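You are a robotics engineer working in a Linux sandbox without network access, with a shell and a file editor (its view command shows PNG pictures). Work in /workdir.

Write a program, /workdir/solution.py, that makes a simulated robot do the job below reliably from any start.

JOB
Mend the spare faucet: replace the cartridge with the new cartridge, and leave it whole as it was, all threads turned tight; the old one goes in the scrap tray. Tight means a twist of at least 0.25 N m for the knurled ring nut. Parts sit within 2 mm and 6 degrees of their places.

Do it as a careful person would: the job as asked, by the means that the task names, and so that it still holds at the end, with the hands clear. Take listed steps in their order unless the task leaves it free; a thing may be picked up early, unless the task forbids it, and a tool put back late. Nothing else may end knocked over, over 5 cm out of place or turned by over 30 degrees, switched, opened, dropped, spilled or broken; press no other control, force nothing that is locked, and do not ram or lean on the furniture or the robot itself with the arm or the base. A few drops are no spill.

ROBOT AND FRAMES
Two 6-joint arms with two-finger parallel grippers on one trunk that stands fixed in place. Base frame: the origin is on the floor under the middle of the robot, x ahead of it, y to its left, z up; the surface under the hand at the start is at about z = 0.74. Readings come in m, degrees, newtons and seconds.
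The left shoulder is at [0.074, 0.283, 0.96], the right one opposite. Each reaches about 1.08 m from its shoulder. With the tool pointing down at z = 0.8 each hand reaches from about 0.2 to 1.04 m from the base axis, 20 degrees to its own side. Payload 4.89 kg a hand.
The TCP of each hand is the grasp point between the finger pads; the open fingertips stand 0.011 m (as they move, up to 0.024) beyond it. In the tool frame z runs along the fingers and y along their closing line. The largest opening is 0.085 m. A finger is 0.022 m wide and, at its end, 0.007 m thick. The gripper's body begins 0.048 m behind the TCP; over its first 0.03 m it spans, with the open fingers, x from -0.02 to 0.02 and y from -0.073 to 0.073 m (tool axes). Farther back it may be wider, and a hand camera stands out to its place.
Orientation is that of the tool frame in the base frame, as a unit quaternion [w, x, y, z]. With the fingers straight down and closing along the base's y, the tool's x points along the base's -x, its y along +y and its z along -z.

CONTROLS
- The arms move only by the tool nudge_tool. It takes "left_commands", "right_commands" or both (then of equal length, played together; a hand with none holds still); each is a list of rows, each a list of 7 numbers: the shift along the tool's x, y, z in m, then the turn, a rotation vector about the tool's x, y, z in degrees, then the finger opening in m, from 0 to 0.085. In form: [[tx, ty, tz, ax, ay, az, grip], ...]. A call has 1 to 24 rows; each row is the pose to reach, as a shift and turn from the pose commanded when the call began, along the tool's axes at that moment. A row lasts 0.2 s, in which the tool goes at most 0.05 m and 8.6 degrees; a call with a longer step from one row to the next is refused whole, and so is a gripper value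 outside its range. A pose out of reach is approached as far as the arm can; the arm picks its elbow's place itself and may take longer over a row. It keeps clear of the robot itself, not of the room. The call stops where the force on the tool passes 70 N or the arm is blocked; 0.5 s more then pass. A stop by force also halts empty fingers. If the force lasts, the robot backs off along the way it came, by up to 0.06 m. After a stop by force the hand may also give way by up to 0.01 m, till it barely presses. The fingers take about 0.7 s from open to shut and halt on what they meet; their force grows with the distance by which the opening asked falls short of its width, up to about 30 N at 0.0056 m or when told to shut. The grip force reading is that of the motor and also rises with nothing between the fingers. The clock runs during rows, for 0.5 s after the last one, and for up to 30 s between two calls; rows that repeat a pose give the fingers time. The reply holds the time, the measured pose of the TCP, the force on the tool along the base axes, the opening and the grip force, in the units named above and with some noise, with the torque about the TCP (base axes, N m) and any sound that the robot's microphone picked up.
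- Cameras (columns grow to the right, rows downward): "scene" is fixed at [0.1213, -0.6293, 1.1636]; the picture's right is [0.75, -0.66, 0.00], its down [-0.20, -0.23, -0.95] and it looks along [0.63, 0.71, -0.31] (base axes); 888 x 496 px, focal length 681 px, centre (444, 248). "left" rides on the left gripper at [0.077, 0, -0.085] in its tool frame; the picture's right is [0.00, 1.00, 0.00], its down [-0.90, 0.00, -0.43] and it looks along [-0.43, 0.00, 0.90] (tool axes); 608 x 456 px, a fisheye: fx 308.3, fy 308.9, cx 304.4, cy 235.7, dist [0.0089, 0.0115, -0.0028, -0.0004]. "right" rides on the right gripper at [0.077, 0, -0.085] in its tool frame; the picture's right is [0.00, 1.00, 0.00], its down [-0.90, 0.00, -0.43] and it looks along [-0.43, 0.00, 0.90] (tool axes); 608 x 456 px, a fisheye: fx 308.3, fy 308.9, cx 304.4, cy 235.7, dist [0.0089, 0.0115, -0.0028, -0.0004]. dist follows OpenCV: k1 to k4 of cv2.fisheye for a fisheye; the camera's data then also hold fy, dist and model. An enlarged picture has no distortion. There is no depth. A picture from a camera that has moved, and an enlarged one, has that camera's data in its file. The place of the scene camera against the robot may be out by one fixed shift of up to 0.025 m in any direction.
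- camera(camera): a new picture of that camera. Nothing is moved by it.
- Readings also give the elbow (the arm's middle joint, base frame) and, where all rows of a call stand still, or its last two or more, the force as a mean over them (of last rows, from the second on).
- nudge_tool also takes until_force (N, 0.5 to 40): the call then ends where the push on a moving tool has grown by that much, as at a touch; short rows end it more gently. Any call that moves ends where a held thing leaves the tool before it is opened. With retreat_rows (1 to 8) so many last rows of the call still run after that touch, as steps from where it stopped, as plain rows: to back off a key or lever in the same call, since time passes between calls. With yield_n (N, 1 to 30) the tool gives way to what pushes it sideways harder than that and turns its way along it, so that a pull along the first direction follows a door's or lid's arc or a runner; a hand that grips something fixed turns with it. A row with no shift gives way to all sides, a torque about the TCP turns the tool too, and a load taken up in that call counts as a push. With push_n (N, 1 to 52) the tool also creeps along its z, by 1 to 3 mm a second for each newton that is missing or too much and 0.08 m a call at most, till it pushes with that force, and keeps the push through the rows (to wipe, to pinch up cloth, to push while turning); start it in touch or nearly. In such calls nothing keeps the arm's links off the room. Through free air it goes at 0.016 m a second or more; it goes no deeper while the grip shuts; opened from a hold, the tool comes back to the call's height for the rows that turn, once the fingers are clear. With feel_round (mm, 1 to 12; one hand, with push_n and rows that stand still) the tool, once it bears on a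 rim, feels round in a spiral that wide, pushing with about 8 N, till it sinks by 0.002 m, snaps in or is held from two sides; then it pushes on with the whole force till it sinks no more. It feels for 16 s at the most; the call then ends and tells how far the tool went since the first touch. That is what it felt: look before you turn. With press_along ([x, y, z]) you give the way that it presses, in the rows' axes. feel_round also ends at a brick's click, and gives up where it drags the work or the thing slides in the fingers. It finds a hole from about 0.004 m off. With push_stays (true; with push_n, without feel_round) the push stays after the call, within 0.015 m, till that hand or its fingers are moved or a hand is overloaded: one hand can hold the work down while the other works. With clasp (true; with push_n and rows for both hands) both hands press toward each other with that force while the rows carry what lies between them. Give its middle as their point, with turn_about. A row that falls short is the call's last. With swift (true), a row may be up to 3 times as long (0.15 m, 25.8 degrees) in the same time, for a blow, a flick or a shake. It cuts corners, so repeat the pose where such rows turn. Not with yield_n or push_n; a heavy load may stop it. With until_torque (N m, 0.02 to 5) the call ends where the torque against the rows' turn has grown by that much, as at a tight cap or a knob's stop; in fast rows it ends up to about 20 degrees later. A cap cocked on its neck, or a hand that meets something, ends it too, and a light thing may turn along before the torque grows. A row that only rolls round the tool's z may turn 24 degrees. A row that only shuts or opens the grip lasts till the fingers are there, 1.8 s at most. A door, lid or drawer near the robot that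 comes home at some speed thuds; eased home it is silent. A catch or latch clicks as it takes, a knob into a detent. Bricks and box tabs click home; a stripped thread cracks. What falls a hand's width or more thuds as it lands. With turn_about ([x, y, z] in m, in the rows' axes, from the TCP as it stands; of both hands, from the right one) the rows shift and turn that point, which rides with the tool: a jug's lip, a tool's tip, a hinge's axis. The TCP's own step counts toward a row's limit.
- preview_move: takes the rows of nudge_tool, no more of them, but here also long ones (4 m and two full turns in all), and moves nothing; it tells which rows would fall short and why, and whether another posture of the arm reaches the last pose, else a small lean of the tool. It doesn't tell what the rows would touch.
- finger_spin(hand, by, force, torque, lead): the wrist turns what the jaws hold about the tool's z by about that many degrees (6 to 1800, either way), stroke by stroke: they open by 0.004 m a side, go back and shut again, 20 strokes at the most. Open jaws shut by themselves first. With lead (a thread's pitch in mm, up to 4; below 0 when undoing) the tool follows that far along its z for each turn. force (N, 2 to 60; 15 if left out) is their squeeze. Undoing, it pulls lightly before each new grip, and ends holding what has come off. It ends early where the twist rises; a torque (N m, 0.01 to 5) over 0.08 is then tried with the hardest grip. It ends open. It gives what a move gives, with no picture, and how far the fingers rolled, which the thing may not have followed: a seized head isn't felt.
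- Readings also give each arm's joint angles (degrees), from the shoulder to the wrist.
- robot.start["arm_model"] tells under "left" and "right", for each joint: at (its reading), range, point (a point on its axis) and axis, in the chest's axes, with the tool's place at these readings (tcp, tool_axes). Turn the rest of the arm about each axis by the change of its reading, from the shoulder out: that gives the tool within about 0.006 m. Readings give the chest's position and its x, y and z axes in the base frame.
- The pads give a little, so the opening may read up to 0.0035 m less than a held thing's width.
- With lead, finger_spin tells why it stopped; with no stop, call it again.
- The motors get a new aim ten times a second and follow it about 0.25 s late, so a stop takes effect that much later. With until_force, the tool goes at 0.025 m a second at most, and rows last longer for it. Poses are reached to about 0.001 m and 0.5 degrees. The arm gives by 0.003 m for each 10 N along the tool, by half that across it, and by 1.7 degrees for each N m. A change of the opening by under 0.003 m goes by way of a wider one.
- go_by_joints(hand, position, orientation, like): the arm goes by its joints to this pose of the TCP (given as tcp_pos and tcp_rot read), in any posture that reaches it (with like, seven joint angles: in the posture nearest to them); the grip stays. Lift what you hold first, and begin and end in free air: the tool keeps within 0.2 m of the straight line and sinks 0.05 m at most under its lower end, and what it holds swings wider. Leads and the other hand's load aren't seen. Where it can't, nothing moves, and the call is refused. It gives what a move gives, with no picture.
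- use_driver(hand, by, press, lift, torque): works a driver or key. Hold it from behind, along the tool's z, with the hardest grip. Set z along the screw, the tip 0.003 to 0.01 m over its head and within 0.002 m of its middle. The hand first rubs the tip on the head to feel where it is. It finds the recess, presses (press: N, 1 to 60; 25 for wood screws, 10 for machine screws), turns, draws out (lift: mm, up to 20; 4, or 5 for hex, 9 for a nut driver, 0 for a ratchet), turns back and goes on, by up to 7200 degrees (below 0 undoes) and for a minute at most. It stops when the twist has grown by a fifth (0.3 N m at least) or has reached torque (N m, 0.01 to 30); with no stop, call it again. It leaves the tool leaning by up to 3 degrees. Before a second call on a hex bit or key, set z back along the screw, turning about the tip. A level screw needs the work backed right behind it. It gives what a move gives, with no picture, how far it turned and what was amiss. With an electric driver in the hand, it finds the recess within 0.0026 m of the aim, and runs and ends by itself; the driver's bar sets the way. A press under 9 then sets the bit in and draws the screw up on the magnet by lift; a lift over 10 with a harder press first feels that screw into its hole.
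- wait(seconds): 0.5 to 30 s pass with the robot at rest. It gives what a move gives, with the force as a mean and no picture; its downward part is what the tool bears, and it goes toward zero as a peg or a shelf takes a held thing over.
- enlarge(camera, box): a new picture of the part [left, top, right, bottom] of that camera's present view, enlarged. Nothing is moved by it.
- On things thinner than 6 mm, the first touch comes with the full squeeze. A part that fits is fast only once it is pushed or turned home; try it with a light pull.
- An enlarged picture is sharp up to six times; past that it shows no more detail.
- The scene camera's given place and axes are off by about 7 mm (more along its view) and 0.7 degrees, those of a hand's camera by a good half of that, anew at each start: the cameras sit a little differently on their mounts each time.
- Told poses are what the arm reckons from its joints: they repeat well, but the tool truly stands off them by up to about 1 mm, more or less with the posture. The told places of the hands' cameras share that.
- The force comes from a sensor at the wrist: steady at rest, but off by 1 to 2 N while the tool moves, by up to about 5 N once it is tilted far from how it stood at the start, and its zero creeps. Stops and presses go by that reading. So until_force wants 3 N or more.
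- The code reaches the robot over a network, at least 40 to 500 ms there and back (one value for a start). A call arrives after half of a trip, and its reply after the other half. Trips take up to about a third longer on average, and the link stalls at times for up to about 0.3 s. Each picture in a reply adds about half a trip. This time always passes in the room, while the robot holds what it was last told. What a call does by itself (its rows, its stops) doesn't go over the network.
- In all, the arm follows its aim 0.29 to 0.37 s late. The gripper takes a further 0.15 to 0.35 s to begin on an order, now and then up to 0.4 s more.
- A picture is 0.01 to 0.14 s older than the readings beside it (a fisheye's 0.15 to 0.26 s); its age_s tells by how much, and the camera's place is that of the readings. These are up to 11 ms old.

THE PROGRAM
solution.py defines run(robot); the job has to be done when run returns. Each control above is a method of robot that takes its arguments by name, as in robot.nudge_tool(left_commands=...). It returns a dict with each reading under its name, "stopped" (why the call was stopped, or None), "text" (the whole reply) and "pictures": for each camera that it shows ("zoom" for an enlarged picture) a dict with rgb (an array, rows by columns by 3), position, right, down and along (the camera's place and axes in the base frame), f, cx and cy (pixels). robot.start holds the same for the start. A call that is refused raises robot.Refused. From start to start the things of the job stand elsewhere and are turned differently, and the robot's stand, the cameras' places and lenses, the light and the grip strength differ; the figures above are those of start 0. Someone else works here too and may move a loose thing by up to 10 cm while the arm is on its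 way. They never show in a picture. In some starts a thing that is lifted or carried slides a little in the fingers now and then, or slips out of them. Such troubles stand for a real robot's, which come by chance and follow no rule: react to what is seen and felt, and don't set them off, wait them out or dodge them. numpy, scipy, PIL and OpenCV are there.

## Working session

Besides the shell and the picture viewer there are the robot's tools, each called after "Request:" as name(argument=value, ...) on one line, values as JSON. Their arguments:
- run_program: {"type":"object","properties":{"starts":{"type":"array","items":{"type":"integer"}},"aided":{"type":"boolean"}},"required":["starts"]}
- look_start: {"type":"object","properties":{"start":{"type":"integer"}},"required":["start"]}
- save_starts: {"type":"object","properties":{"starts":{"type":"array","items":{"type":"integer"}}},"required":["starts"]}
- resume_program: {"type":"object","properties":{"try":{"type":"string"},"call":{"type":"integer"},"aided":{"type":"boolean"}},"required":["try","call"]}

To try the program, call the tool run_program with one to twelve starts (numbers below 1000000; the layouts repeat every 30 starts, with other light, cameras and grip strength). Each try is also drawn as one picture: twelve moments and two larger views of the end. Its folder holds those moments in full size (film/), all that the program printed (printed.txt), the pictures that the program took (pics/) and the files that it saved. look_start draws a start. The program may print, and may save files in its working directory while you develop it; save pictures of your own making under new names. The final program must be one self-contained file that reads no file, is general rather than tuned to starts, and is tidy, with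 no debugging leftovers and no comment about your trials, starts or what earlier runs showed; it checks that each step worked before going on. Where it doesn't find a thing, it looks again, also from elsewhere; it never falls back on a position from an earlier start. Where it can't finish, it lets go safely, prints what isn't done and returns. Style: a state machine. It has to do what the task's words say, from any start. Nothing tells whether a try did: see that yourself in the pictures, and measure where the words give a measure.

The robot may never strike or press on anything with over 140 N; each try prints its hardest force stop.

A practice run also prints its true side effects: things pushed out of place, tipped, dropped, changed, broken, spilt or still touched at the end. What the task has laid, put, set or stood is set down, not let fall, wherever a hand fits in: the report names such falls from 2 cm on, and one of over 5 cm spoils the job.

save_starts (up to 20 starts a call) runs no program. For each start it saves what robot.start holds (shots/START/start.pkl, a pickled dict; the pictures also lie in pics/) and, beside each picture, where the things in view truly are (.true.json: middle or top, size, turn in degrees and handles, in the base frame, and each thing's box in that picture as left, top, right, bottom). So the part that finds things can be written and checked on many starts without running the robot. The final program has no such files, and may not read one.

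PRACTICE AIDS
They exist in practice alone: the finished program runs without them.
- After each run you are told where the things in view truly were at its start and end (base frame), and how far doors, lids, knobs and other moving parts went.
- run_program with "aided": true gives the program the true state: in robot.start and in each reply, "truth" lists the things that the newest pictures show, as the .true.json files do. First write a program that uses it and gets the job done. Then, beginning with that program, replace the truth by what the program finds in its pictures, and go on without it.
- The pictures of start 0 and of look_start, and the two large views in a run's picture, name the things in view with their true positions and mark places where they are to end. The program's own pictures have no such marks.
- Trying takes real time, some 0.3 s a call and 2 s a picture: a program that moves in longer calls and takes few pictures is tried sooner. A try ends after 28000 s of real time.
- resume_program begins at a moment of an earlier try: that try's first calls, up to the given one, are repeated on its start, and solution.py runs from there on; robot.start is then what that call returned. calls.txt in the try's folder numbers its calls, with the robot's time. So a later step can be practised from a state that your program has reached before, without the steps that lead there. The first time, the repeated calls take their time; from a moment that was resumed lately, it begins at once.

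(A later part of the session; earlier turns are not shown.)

Request:
run_program(starts=[123,124,125,126,127,128,129,130,131,132], aided=true)

```text
start 123: the program ran to its end; ended at 1116 s after 523 calls; force stops 0; side effects: none; picture: runs/033_start123/film.png
truly, at the start (base frame, m): spare faucet middle [0.645, 0.056, 0.796], turned -137.0 degrees; new cartridge middle [0.554, 0.304, 0.779], turned 70.0 degrees; faucet dome middle [0.674, 0.025, 0.857], turned -137.0 degrees; faucet lever middle [0.652, 0.049, 0.889], turned -137.0 degrees; cartridge middle [0.674, 0.025, 0.859], turned -137.0 degrees; scrap tray top [0.668, -0.225, 0.744], turned -121.0 degrees; scrap tray middle [0.668, -0.225, 0.75], turned -121.0 degrees
truly, at the end (base frame, m): spare faucet middle [0.645, 0.056, 0.796], turned -137.0 degrees; new cartridge middle [0.674, 0.025, 0.859], turned 42.0 degrees; faucet dome middle [0.674, 0.025, 0.857], turned -168.0 degrees; faucet lever middle [0.652, 0.049, 0.889], turned -138.0 degrees; cartridge middle [0.668, -0.224, 0.779], turned -90.0 degrees; scrap tray top [0.668, -0.225, 0.744], turned -121.0 degrees; parts tray middle [0.634, 0.41, 0.746], turned -91.0 degrees; scrap tray middle [0.668, -0.225, 0.75], turned -121.0 degrees; dish soap bar middle [0.605, -0.7, 0.748], turned -87.0 degrees
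inject lever lift [0.675 0.024 0.907]
inject lever park [0.584 0.018 0.94 ]
park: the lever slipped out of the fingers
inject dome lift [0.675 0.025 0.868]
fit: the lever does not go on
The faucet is mended.
t 1115.5 cpu 183

start 124: the program ran to its end; ended at 1348 s after 696 calls; force stops 0; side effects: none; picture: runs/033_start124/film.png
truly, at the start (base frame, m): spare faucet middle [0.65, -0.022, 0.796], turned -71.0 degrees; new cartridge middle [0.725, 0.145, 0.775], turned 158.0 degrees; faucet dome middle [0.69, -0.008, 0.857], turned -71.0 degrees; faucet lever middle [0.659, -0.019, 0.889], turned -71.0 degrees; cartridge middle [0.69, -0.008, 0.859], turned -71.0 degrees; scrap tray top [0.818, -0.328, 0.744], turned -106.0 degrees; parts tray middle [0.736, 0.376, 0.746], turned -86.0 degrees
truly, at the end (base frame, m): spare faucet middle [0.65, -0.022, 0.796], turned -71.0 degrees; new cartridge middle [0.653, 0.025, 0.769], turned 109.0 degrees; knurled ring nut middle [0.54, 0.1, 0.749], turned 132.0 degrees; faucet dome middle [0.479, 0.021, 0.757], turned -120.0 degrees; faucet lever middle [0.458, -0.08, 0.751], turned -90.0 degrees; cartridge middle [0.817, -0.33, 0.779], turned -90.0 degrees; scrap tray top [0.818, -0.328, 0.744], turned -106.0 degrees; parts tray middle [0.736, 0.376, 0.746], turned -86.0 degrees
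inject new cartridge fit [0.7   0.034 0.94 ]
fit: the new cartridge slipped out of the fingers
turn_up: there is no room to take the new cartridge
turn_up: there is no room to take the new cartridge
turn_up: there is no room to take the new cartridge
turn_up: there is no room to take the new cartridge
turn_up: there is no room to take the new cartridge
turn_up: there is no room to take the new cartridge
turn_up: there is no room to take the new cartridge
turn_up: there is no room to take the new cartridge
Stopping: too many setbacks with the new cartridge.
Not done: the new cartridge is not fitted anew; the ring nut is not fitted anew; the dome is not fitted anew; the lever is not fitted anew.
t 1348.5 cpu 629

start 125: the program ran to its end; ended at 2123 s after 1184 calls; force stops 0; side effects: none; picture: runs/033_start125/film.png
truly, at the start (base frame, m): spare faucet middle [0.607, 0.097, 0.796], turned -83.0 degrees; new cartridge middle [0.774, 0.38, 0.779], turned 12.0 degrees; faucet dome middle [0.649, 0.102, 0.857], turned -83.0 degrees; faucet lever middle [0.616, 0.099, 0.889], turned -83.0 degrees; scrap tray top [0.84, -0.277, 0.744], turned -92.0 degrees; parts tray middle [0.704, 0.471, 0.746], turned -77.0 degrees
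truly, at the end (base frame, m): spare faucet middle [0.619, 0.099, 0.796], turned -83.0 degrees; new cartridge middle [0.661, 0.104, 0.859], turned -81.0 degrees; knurled ring nut middle [0.661, 0.104, 0.855], turned 73.0 degrees; faucet dome middle [0.661, 0.104, 0.857], turned -114.0 degrees; faucet lever middle [0.629, 0.1, 0.889], turned -83.0 degrees; cartridge middle [0.834, 0.177, 0.758], turned 24.0 degrees; scrap tray top [0.84, -0.277, 0.744], turned -92.0 degrees; parts tray middle [0.704, 0.471, 0.746], turned -77.0 degrees; dish soap bar middle [0.655, -0.65, 0.748], turned -87.0 degrees
truly, parts that move: door lever turns from 0 (shut) to 40 (open) degrees: -0 at the start, -0 to -0 on the way, -0 at the end
inject ring nut lift [0.65  0.103 0.888]
lift: the ring nut slipped out of the fingers
grasp: the cartridge is no longer in the faucet
search: the old cartridge is nowhere to be seen
search: the old cartridge is nowhere to be seen
search: the old cartridge is nowhere to be seen
fit: the new cartridge slipped out of the fingers
inject new cartridge lift [ 0.541 -0.078  0.84 ]
lift: the new cartridge slipped out of the fingers
turn_up: the ring nut is not where it was
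turn_up: the ring nut is not where it was
inject ring nut park [0.457 0.243 0.827]
park: the ring nut slipped out of the fingers
inject ring nut fit [0.557 0.162 0.939]
fit: the ring nut slipped out of the fingers
Not done: the old cartridge is not in the scrap tray.
t 2123.4 cpu 772

start 126: the program ran to its end; ended at 783 s after 418 calls; force stops 0; side effects: none; picture: runs/033_start126/film.png
truly, at the start (base frame, m): spare faucet middle [0.759, -0.029, 0.796], turned -107.0 degrees; new cartridge middle [0.637, 0.267, 0.779], turned -140.0 degrees; faucet dome middle [0.799, -0.042, 0.857], turned -107.0 degrees; faucet lever middle [0.768, -0.032, 0.889], turned -107.0 degrees; scrap tray top [0.778, -0.298, 0.744], turned -112.0 degrees; scrap tray middle [0.778, -0.298, 0.75], turned -112.0 degrees; parts tray middle [0.76, 0.363, 0.746], turned -95.0 degrees
truly, at the end (base frame, m): spare faucet middle [0.759, -0.029, 0.796], turned -107.0 degrees; new cartridge middle [0.799, -0.042, 0.859], turned -108.0 degrees; faucet dome middle [0.799, -0.042, 0.857], turned -134.0 degrees; faucet lever middle [0.768, -0.032, 0.889], turned -108.0 degrees; cartridge middle [0.777, -0.299, 0.779], turned -90.0 degrees; scrap tray top [0.778, -0.298, 0.744], turned -112.0 degrees; parts tray middle [0.76, 0.363, 0.746], turned -95.0 degrees
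inject lever park [0.63  0.065 0.837]
park: the lever slipped out of the fingers
The faucet is mended.
t 782.6 cpu 168

start 127: the program ran to its end; ended at 1027 s after 572 calls; force stops 0; side effects: none; picture: runs/033_start127/film.png
truly, at the start (base frame, m): spare faucet middle [0.631, 0.025, 0.796], turned -42.0 degrees; new cartridge middle [0.605, 0.255, 0.775], turned 31.0 degrees; faucet dome middle [0.659, 0.057, 0.857], turned -42.0 degrees; faucet lever middle [0.637, 0.032, 0.889], turned -42.0 degrees; scrap tray top [0.646, -0.258, 0.744], turned -97.0 degrees; parts tray middle [0.642, 0.449, 0.746], turned -91.0 degrees; scrap tray middle [0.646, -0.258, 0.75], turned -97.0 degrees; spare faucet leaflet middle [0.902, 0.069, 0.873], turned -94.0 degrees
truly, at the end (base frame, m): spare faucet middle [0.631, 0.025, 0.796], turned -42.0 degrees; new cartridge middle [0.66, 0.057, 0.859], turned 137.0 degrees; knurled ring nut middle [0.659, 0.057, 0.855], turned -60.0 degrees; faucet dome middle [0.659, 0.057, 0.857], turned -72.0 degrees; faucet lever middle [0.638, 0.032, 0.889], turned -42.0 degrees; cartridge middle [0.643, -0.258, 0.779], turned -90.0 degrees; scrap tray top [0.646, -0.258, 0.744], turned -97.0 degrees; parts tray middle [0.642, 0.449, 0.746], turned -91.0 degrees; dish soap bar middle [0.605, -0.6, 0.748], turned -87.0 degrees; scrap tray middle [0.646, -0.258, 0.75], turned -97.0 degrees
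inject ring nut park [ 0.458 -0.078  0.766]
inject new cartridge fit [0.66  0.056 0.924]
fit: the new cartridge slipped out of the fingers
inject new cartridge fit [0.66  0.057 0.898]
lift: the ring nut slipped out of the fingers
park: the ring nut slipped out of the fingers
inject ring nut lift [ 0.431 -0.214  0.773]
The faucet is mended.
t 1027.1 cpu 138

start 128: the program ran to its end; ended at 900 s after 482 calls; force stops 0; side effects: none; picture: runs/033_start128/film.png
truly, at the start (base frame, m): spare faucet middle [0.756, 0.089, 0.796], turned -120.0 degrees; new cartridge middle [0.706, 0.382, 0.779], turned -26.0 degrees; faucet dome middle [0.793, 0.068, 0.857], turned -120.0 degrees; faucet lever middle [0.764, 0.084, 0.889], turned -120.0 degrees; cartridge middle [0.793, 0.068, 0.859], turned -120.0 degrees; scrap tray top [0.775, -0.297, 0.744], turned -98.0 degrees; parts tray middle [0.846, 0.407, 0.746], turned -87.0 degrees; scrap tray middle [0.775, -0.297, 0.75], turned -98.0 degrees
truly, at the end (base frame, m): spare faucet middle [0.756, 0.089, 0.796], turned -120.0 degrees; new cartridge middle [0.793, 0.068, 0.859], turned -120.0 degrees; knurled ring nut middle [0.793, 0.068, 0.855], turned 1.0 degrees; faucet dome middle [0.793, 0.068, 0.857], turned -180.0 degrees; faucet lever middle [0.764, 0.085, 0.889], turned -121.0 degrees; cartridge middle [0.774, -0.297, 0.779], turned -90.0 degrees; scrap tray top [0.775, -0.297, 0.744], turned -98.0 degrees
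inject dome lift [0.794 0.067 0.881]
inject new cartridge lift [0.716 0.38  0.882]
lift: the new cartridge slipped out of the fingers
fit: there is nothing under the new cartridge
inject new cartridge lift [ 0.58  -0.121  0.818]
inject ring nut fit [0.667 0.008 0.94 ]
fit: the ring nut slipped out of the fingers
grasp: the dome is not where it was
The faucet is mended.
t 900.2 cpu 156

start 129: the program ran to its end; ended at 894 s after 497 calls; force stops 0; side effects: none; picture: runs/033_start129/film.png
truly, at the start (base frame, m): spare faucet middle [0.775, -0.021, 0.796], turned -51.0 degrees; new cartridge middle [0.652, 0.355, 0.779], turned 129.0 degrees; faucet dome middle [0.808, 0.006, 0.857], turned -51.0 degrees; faucet lever middle [0.782, -0.015, 0.889], turned -51.0 degrees; scrap tray top [0.937, -0.331, 0.744], turned -60.0 degrees
truly, at the end (base frame, m): spare faucet middle [0.775, -0.021, 0.796], turned -51.0 degrees; new cartridge middle [0.809, 0.006, 0.859], turned 129.0 degrees; knurled ring nut middle [0.808, 0.006, 0.855], turned 115.0 degrees; faucet dome middle [0.808, 0.006, 0.857], turned -142.0 degrees; faucet lever middle [0.782, -0.014, 0.889], turned -52.0 degrees; cartridge middle [0.936, -0.33, 0.779], turned 90.0 degrees; scrap tray top [0.937, -0.331, 0.744], turned -60.0 degrees; parts tray middle [0.765, 0.329, 0.746], turned -103.0 degrees
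inject lever park [0.632 0.1   0.821]
park: the lever slipped out of the fingers
inject old cartridge scrap [ 0.816 -0.018  0.94 ]
scrap: the old cartridge did not come to stand
park: the old cartridge did not come to stand
grasp: the old cartridge is not where it was
inject dome fit [0.81  0.008 0.868]
fit: there is nothing under the dome
The faucet is mended.
t 894.0 cpu 145

start 130: the program ran to its end; ended at 653 s after 352 calls; force stops 0; side effects: none; picture: runs/033_start130/film.png
truly, at the start (base frame, m): spare faucet middle [0.649, -0.095, 0.796], turned -72.0 degrees; new cartridge middle [0.598, 0.331, 0.779], turned 85.0 degrees; faucet dome middle [0.689, -0.082, 0.857], turned -72.0 degrees; faucet lever middle [0.658, -0.092, 0.889], turned -72.0 degrees; cartridge middle [0.689, -0.082, 0.859], turned -72.0 degrees; scrap tray top [0.693, -0.368, 0.744], turned -117.0 degrees; parts tray middle [0.738, 0.368, 0.746], turned -104.0 degrees
truly, at the end (base frame, m): spare faucet middle [0.649, -0.095, 0.796], turned -72.0 degrees; new cartridge middle [0.69, -0.082, 0.859], turned 108.0 degrees; knurled ring nut middle [0.69, -0.082, 0.855], turned 136.0 degrees; faucet dome middle [0.69, -0.082, 0.857], turned -113.0 degrees; faucet lever middle [0.658, -0.091, 0.889], turned -74.0 degrees; cartridge middle [0.692, -0.367, 0.779], turned -90.0 degrees; scrap tray top [0.693, -0.368, 0.744], turned -117.0 degrees; scrap tray middle [0.693, -0.368, 0.75], turned -117.0 degrees; parts tray middle [0.738, 0.368, 0.746], turned -104.0 degrees
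The faucet is mended.
t 653.2 cpu 89

start 131: the program ran to its end; ended at 1921 s after 1043 calls; force stops 0; side effects: none; picture: runs/033_start131/film.png
truly, at the start (base frame, m): spare faucet middle [0.721, 0.024, 0.796], turned -79.0 degrees; new cartridge middle [0.688, 0.337, 0.779], turned -84.0 degrees; faucet dome middle [0.762, 0.032, 0.857], turned -79.0 degrees; faucet lever middle [0.73, 0.026, 0.889], turned -79.0 degrees; cartridge middle [0.762, 0.032, 0.859], turned -79.0 degrees; scrap tray top [0.75, -0.318, 0.744], turned -86.0 degrees; parts tray middle [0.725, 0.364, 0.746], turned -97.0 degrees; scrap tray middle [0.75, -0.318, 0.75], turned -86.0 degrees
truly, at the end (base frame, m): spare faucet middle [0.731, 0.025, 0.796], turned -78.0 degrees; new cartridge middle [0.773, 0.034, 0.859], turned -78.0 degrees; knurled ring nut middle [0.772, 0.034, 0.855], turned -108.0 degrees; faucet dome middle [0.772, 0.034, 0.857], turned -132.0 degrees; faucet lever middle [0.74, 0.027, 0.889], turned -78.0 degrees; cartridge middle [0.561, 0.175, 0.775], turned 83.0 degrees; scrap tray top [0.75, -0.318, 0.744], turned -86.0 degrees; parts tray middle [0.725, 0.364, 0.746], turned -97.0 degrees; scrap tray middle [0.75, -0.318, 0.75], turned -86.0 degrees
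truly, parts that move: door lever turns from 0 (shut) to 40 (open) degrees: -0 at the start, -0 to -0 on the way, -0 at the end
inject lever lift [0.763 0.032 0.911]
park: the lever slipped out of the fingers
inject dome park [0.562 0.018 0.88 ]
park: the dome slipped out of the fingers
inject ring nut lift [0.764 0.031 0.891]
park: the ring nut did not come to stand
park: the ring nut did not come to stand
park: the ring nut slipped out of the fingers
grasp: the cartridge is no longer in the faucet
search: the old cartridge is nowhere to be seen
search: the old cartridge is nowhere to be seen
search: the old cartridge is nowhere to be seen
fit: the ring nut slipped out of the fingers
Not done: the old cartridge is not in the scrap tray.
t 1920.8 cpu 659

start 132: the program ran to its end; ended at 1214 s after 703 calls; force stops 0; side effects: none; picture: runs/033_start132/film.png
truly, at the start (base frame, m): spare faucet middle [0.623, 0.052, 0.796], turned -71.0 degrees; new cartridge middle [0.568, 0.336, 0.779], turned -32.0 degrees; faucet dome middle [0.664, 0.066, 0.857], turned -71.0 degrees; faucet lever middle [0.632, 0.055, 0.889], turned -71.0 degrees; cartridge middle [0.664, 0.066, 0.859], turned -71.0 degrees; scrap tray top [0.746, -0.345, 0.744], turned -79.0 degrees; parts tray middle [0.703, 0.416, 0.746], turned -88.0 degrees
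truly, at the end (base frame, m): spare faucet middle [0.624, 0.052, 0.796], turned -71.0 degrees; new cartridge middle [0.664, 0.066, 0.859], turned -71.0 degrees; faucet dome middle [0.664, 0.066, 0.857], turned -139.0 degrees; faucet lever middle [0.633, 0.055, 0.889], turned -71.0 degrees; cartridge middle [0.746, -0.345, 0.779], turned -90.0 degrees; scrap tray top [0.746, -0.345, 0.744], turned -79.0 degrees; parts tray middle [0.703, 0.416, 0.746], turned -88.0 degrees; scrap tray middle [0.746, -0.345, 0.75], turned -79.0 degrees; dish soap bar middle [0.605, -0.7, 0.748], turned -87.0 degrees
inject lever lift [0.665 0.066 0.928]
lift: the lever slipped out of the fingers
inject ring nut park [0.46  0.18  0.798]
park: the ring nut slipped out of the fingers
inject old cartridge scrap [ 0.744 -0.346  0.842]
scrap: the old cartridge slipped out of the fingers
fit: the new cartridge does not go on
grasp: the fingers met something on the way to the ring nut
lift: the dome slipped out of the fingers
park: the lever slipped out of the fingers
park: the lever slipped out of the fingers
The faucet is mended.
t 1214.0 cpu 287
```

```bash
cd /workdir; for r in 125 131; do echo == $r; awk '/INJECT ring nut lift/{f=1} f' runs/033_start$r/dev.txt | grep -v "look \|rehearse\|tray" | cut -c1-190 | head -44; done
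```

```text
== 125
 179.2 INJECT ring nut lift l p[649.5 102.6 888.3] yaw 145.2 lean 0 w 47.5 F[-0.8  0.2 -1.2] Tz -0.01
 182.0     play 1   l p[649.9 102.4 892.9] yaw 145.3 lean 0 w 24.0 F[-3.2 -0.4  8.5] Tz -0.02
 183.3     play 3   l p[650.  102.8 892.9] yaw 145.3 lean 0 w 24.0 F[-1.8  0.2  3.3] Tz 0.00
 184.6 TROUBLE Dropped('the ring nut slipped out of the fingers') T[[0.653, 0.1, 0.895] y31.0 t7 z0.882]
 184.6 STATE withdraw ring nut
 186.6     play 1   l p[650.  102.9 941.9] yaw 145.3 lean 0 w 32.4 F[-0.8  0.1  0.3] Tz 0.01
 186.6 STATE choose ring nut
 186.6 STATE search ring nut
 189.7     play 12   l p[650.  103.4 936.3] yaw 57.4 lean 0 w 65.5 F[-1.2 -0.1 -0.5] Tz 0.01
 190.8   faucet 0.75 (662.0 105.3 739.9 y7.2 t0.0) T[[0.619, 0.099, 0.796] y7.0 t0 z0.74] 1.2s
 193.1     play 1   l p[662.3 106.1 939.7] yaw 57.0 lean 0 w 65.5 F[-0.4 -0.2 -1. ] Tz 0.00
 194.2   faucet 0.80 (662.1 105.1 739.9 y7.2 t0.0) T[[0.619, 0.099, 0.796] y7.0 t0 z0.74] 1.1s
 194.2   part ring nut 0.53 (659.0 102.2 847.2 y6.0 t16.5) mid[658.2  99.8 855.9] T[[0.675, 0.111, 0.869] y28.0 t54 z0.842] 0.6s
 194.2   on faucet ring nut None T[[0.675, 0.111, 0.869] y28.0 t54 z0.842]
 198.7     play 8   l p[ 659.4   59.7 1079.7] yaw 0.2 lean 0 w 85.2 F[-1.1  0.  -1.1] Tz 0.00
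 202.0   glance ring nut 0.68 (708.8 119.3 764.3 y105.7 t91.9) T[[0.675, 0.111, 0.869] y28.0 t54 z0.842] 1.3s
 202.0   warmth 17 [0.38 0.48 0.61]
 204.5   glance ring nut 0.51 (677.5 149.5 764.3 y130.0 t92.5) T[[0.675, 0.111, 0.869] y28.0 t54 z0.842] 1.3s
 204.5   warmth 8 [0.33 0.44 0.54]
 207.1   glance ring nut 0.36 (501.2 149.9 763.8 y59.5 t90.1) T[[0.675, 0.111, 0.869] y28.0 t54 z0.842] 1.5s
 209.9   glance ring nut 0.46 (844.0 -68.3 776.0 y-105.7 t94.1) T[[0.675, 0.111, 0.869] y28.0 t54 z0.842] 1.6s
 209.9   warmth 55 [0.08 0.1  0.12]
 212.7   glance ring nut 0.53 (589.9 110.0 776.3 y96.7 t85.5) T[[0.675, 0.111, 0.869] y28.0 t54 z0.842] 1.4s
 212.7   warmth 19 [-0.1   0.05  0.06]
 216.6     play 8   l p[650.3 145.8 939.7] yaw 60.3 lean 0 w 85.2 F[-0.8  0.1  0.2] Tz 0.01
 219.3     play 4   l p[771.5  74.9 940.4] yaw 60.1 lean 0 w 85.2 F[-0.5 -0.7 -0.7] Tz 0.01
 220.4   part ring nut 0.36 (706.1 132.7 778.0 y1.0 t92.2) mid[697.1 132.4 777.6] T[[0.675, 0.111, 0.869] y28.0 t54 z0.842] 0.4s
 220.4   part ring nut 0.21 (680.9 103.3 772.7 y-128.0 t119.0) mid[688.4 105.5 768.4] T[[0.675, 0.111, 0.869] y28.0 t54 z0.842] 0.4s
 220.4   part ring nut 0.40 (722.4 141.5 769.5 y169.9 t81.1) mid[713.6 140.2 770.9] T[[0.675, 0.111, 0.869] y28.0 t54 z0.842] 0.5s
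 220.4   IDENT ring nut 0.45 (706.1 132.8 777.4 y-88.0 t90.0) mid[697.1 132.5 777.4] T[[0.675, 0.111, 0.869] y28.0 t54 z0.842] 12.1s
 220.4   warmth 35 [0.08 0.08 0.65]
 234.8     play 7   l p[528.3 154.  940.4] yaw 60.1 lean 0 w 85.2 F[-0.9  0.2 -0.8] Tz 0.00
 237.6     play 4   l p[649.3  83.8 939.4] yaw 59.6 lean 0 w 85.2 F[-1.2  0.1 -0.5] Tz 0.00
 238.7   part ring nut 0.72 (616.0 107.2 793.6 y129.5 t106.1) mid[616.8  98.6 791.1] T[[0.675, 0.111, 0.869] y28.0 t54 z0.842] 0.4s
 238.7   part ring nut 0.64 (616.6 93.6 784.9 y47.2 t81.5) mid[615.9 102.5 786.2] T[[0.675, 0.111, 0.869] y28.0 t54 z0.842] 0.4s
 238.7   part ring nut 0.33 (586.7 91.7 771.7 y14.2 t86.8) mid[585.7 100.7 772.2] T[[0.675, 0.111, 0.869] y28.0 t54 z0.842] 0.1s
 238.7   IDENT ring nut 0.72 (616.0 107.2 793.6 y129.5 t106.1) mid[616.8  98.6 791.1] T[[0.675, 0.111, 0.869] y28.0 t54 z0.842] 11.2s
 238.7   warmth 35 [-0.14 -0.12 -0.02]
 252.3     play 8   l p[ 799.6  179.6 1080.6] yaw 0.2 lean 0 w 85.2 F[-0.6 -0.1 -0.4] Tz -0.01
 255.7   glance ring nut 0.41 (779.0 362.0 763.8 y89.9 t88.7) T[[0.675, 0.111, 0.869] y28.0 t54 z0.842] 1.6s
 255.7   warmth 27 [-0.17  0.09  0.1 ]
 259.8     play 8   l p[719.2 407.5 941.7] yaw 59.9 lean 0 w 85.2 F[-0.6 -0.3 -0.3] Tz 0.02
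 262.7     play 4   l p[839.3 335.4 939.1] yaw 59.8 lean 0 w 85.2 F[-1.2  0.6  0.1] Tz 0.00
 263.8   part ring nut 0.42 (772.6 376.6 774.4 y-132.0 t136.0) mid[777.2 380.8 768. ] T[[0.675, 0.111, 0.869] y28.0 t54 z0.842] 0.5s
== 131
 268.6 INJECT ring nut lift l p[763.6  31.3 890.8] yaw 142.9 lean 0 w 47.2 F[-0.3 -0.2 -1.4] Tz -0.01
 271.9     play 1   l p[763.5  31.5 891.9] yaw 142.9 lean 0 w 24.1 F[-0.6  0.   1.9] Tz 0.00
 273.0     play 1   l p[763.5  31.5 891.9] yaw 142.9 lean 0 w 24.1 F[-0.5  0.   1.9] Tz -0.02
 274.4     play 3   l p[763.6  31.7 939.1] yaw 142.9 lean 0 w 24.1 F[-0.1 -0.5 -1.7] Tz -0.02
 274.4 STATE park ring nut
 278.9     play 18   l p[584.1  16.5 939.5] yaw -0.1 lean 0 w 24.1 F[ 0.2  0.2 -1.5] Tz 0.02
 281.4   load (0.0 0.0 23.1 y-180.0 t180.0) world (584.3 16.6 916.4 y-0.1 t0.4) match 0.33 T[[0.583, 0.014, 0.902] y248.0 t10 z0.887] 0.6s
 281.4   spot (560.0 160.0 740.0 y-30.0 t0.0) [0. 0. 0.] j7 -16 15.4s
 302.4     play 9   l p[559.6 158.8 810.7] yaw -30.2 lean 0 w 24.1 F[-3.6 -1.  18.9] Tz 0.00
 302.4   carry [array([0.58, 0.02, 0.94]), array([0.56, 0.16, 0.82]), array([0.56, 0.16, 0.8 ])] 0.1s
 303.6     play 8 {'until_force': 5} STOP l p[560.1 158.4 810.8] yaw -30.1 lean 0 w 24.1 F[ 0.1 -1.2  1.5] Tz 0.01
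 303.6 TROUBLE Setback('the ring nut did not come to stand') T[[0.558, 0.157, 0.773] y218.0 t10 z0.759]
 303.6 STATE park ring nut
 306.5     play 10   l p[583.6  86.1 938.7] yaw 0.1 lean 1 w 24.1 F[-0.2  0.  -2. ] Tz 0.01
 309.0   load (-8.7 -0.9 39.5 y179.5 t154.8) world (592.1 85.6 899.4 y0.4 t24.7) match 0.57 T[[0.582, 0.084, 0.901] y248.0 t10 z0.887] 0.6s
 309.0   spot (480.0 80.0 740.0 y-90.0 t0.0) [25.  0.  0.] j7 -53 2.2s
 317.1     play 15   l p[481.9  70.5 819.2] yaw -90.4 lean 25 w 23.8 F[ 0.3  0.1 -1. ] Tz 0.00
 317.1   carry [array([0.58, 0.09, 0.94]), array([0.48, 0.07, 0.82])] 0.1s
 318.8     play 6 {'until_force': 5} STOP l p[482.2  70.7 808.2] yaw -90.4 lean 25 w 23.8 F[ 0.3 -0.2  0.3] Tz -0.01
 318.8 TROUBLE Setback('the ring nut did not come to stand') T[[0.481, 0.087, 0.774] y156.0 t34 z0.749]
 318.8 STATE park ring nut
 323.8     play 21   l p[582.3 -54.8 940.3] yaw -0.3 lean 0 w 23.8 F[-0.5  0.2 -2. ] Tz 0.01
 326.4   load (-15.1 -0.6 42.7 y179.9 t142.6) world (597.3 -55.6 897.3 y-0.4 t37.5) match 0.55 T[[0.582, -0.056, 0.902] y250.0 t9 z0.888] 0.4s
 326.4   spot (560.0 140.0 740.0 y-90.0 t0.0) [37. -0.  0.] j7 -54 9.3s
 341.6 TROUBLE Dropped('the ring nut slipped out of the fingers') T[[0.56, 0.15, 0.784] y168.0 t32 z0.762]
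 341.6 STATE withdraw ring nut
 343.1     play 1   l p[559.8 126.2 823.5] yaw -89.9 lean 37 w 28.8 F[ 0.8 -0.1 -0.8] Tz 0.04
 346.4     play 12   l p[559.9  95.8 939.9] yaw -90.0 lean 37 w 29.2 F[ 0.3  0.4 -0.5] Tz -0.01
 346.4 STATE choose ring nut
 346.4 STATE search ring nut
 350.9     play 18   l p[ 660.6   59.7 1079.5] yaw 0.1 lean 0 w 85.3 F[ 0.   0.  -0.4] Tz -0.01
 354.6   glance ring nut 0.61 (560.1 167.5 751.7 y-0.0 t3.6) T[[0.561, 0.163, 0.771] y167.0 t0 z0.762] 1.6s
 354.6   warmth 53 [0.43 0.48 0.55]
 357.6   glance ring nut 0.46 (686.6 309.2 775.8 y75.8 t88.7) T[[0.561, 0.163, 0.771] y167.0 t0 z0.762] 1.7s
 357.6   warmth 33 [-0.49  0.08  0.1 ]
 360.7   glance ring nut 0.49 (686.4 308.6 776.6 y75.2 t88.8) T[[0.561, 0.163, 0.771] y167.0 t0 z0.762] 1.6s
 360.7   warmth 32 [-0.49  0.09  0.12]
 363.7   glance ring nut 0.48 (556.8 18.4 753.2 y-0.0 t3.2) T[[0.561, 0.163, 0.771] y167.0 t0 z0.762] 1.5s
 363.7   warmth 52 [0.02 0.11 0.13]
 366.6   glance ring nut 0.50 (556.9 17.6 753.0 y0.0 t2.0) T[[0.561, 0.163, 0.771] y167.0 t0 z0.762] 1.4s
 366.6   warmth 52 [0.02 0.11 0.13]
 370.6     play 7   l p[558.5 236.5 940.3] yaw 0.0 lean 0 w 85.3 F[ 0.1 -0.3 -0.5] Tz 0.01
 373.7     play 4   l p[560.   96.9 939.5] yaw -0.0 lean 0 w 85.3 F[-0.3  0.3 -0.6] Tz 0.01
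 374.9   part ring nut 0.73 (561.8 162.7 761.8 y-0.3 t0.6) mid[561.7 162.7 770.8] T[[0.561, 0.163, 0.771] y167.0 t0 z0.762] 0.5s
```

```bash
cd /workdir && ls && wc -l src/* && cat build.sh && cat cfg.py x_rand.py
```

```text
b0.py
b1.py
b2.py
b3.py
b4.py
b5.py
b6.py
b7.py
b8.py
b9.py
base.py
build.sh
cal.pkl
cfg.py
clean_v2.py
dev.py
dv.py
e.py
e1.py
e2.py
e3.py
e4.py
e5.py
e6.py
e7.py
fallback_v1.py
glance.pkl
ident.pkl
ident2.pkl
lg.py
mont.py
o1.txt
o2.txt
ov.py
pics
runs
sh.sh
shots
solution.py
src
src_v1
start0
sub.py
t1.py
t2.py
t3.py
t4.py
t5.py
t6.py
t7.py
t8.py
t9.py
tl.py
u1.py
u2.py
u3.py
u4.py
u5.py
u6.py
u7.py
v1.py
v2.py
v3.py
w1.py
w2.py
w3.py
w4.py
w5.py
w6.py
w7.py
w8.py
w9.py
x_drop.py
x_prev.py
x_rand.py
x_slip.py
x_turn.py
  180 src/p1_geom.py
  111 src/p2_parts.py
  146 src/p3_view.py
  259 src/p4_find.py
  276 src/p5_hand.py
  168 src/p6_plan.py
  721 src/p7_job.py
 1861 total
#!/bin/sh
# usage: build.sh [extra dev files]
cd /workdir; cat src/p*.py "$@" > solution.py; python3 -c "exec(open('solution.py').read().split('# ======== DEV')[0])" && wc -l solution.py
SALT = 6; RATE = 0.007; MOST = 4
WEIGHT = {'fit': 0.7, 'finish': 0}


def prepare(job, robot):
    seed = int(abs(robot.start['left_tcp_pos'][0] * 1e4 + robot.start['pictures']['scene']['rgb'][::50, ::50].sum())) + SALT
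    rng = np.random.default_rng(seed)
    plain, left = Hand.play, [MOST]

    def play(self, rows, **options):
        rows = list(rows)
        chance = RATE * WEIGHT.get(_S.get('state'), 1) * WEIGHT.get(self.load and self.load.name, 1)
        hits = np.flatnonzero(rng.random(len(rows)) < chance) if self.load and self.opening == 0 and left[0] and len(rows) > 1 else []
        if not len(hits):
            return plain(self, rows, **options)
        left[0] -= 1
        start, k = self.pose, min(hits[0], len(rows) - 2)
        if plain(self, rows[:k + 1], **options):
            return True
        _l('INJECT', self.load.name, _S.get('state'), _hs(self)); print('inject', self.load.name, _S.get('state'), self.pose.p.round(3))
        self.opening = min(0.085, self.width + 0.012)
        self.robot.nudge_tool(**self.commands([((0, 0, 0), (0, 0, 0))]))
        self.opening = 0.0
        plain(self, [((0, 0, 0), (0, 0, 0))])
        base = (start * Pose(rows[k][0], turn(rows[k][1]))).inverse() * start
        rest = [base * Pose(s, turn(a)) for s, a in rows[k + 1:]]
        return plain(self, [(s.p, turn_vector(s.R)) for s in rest], **options)
    Hand.play = play
```

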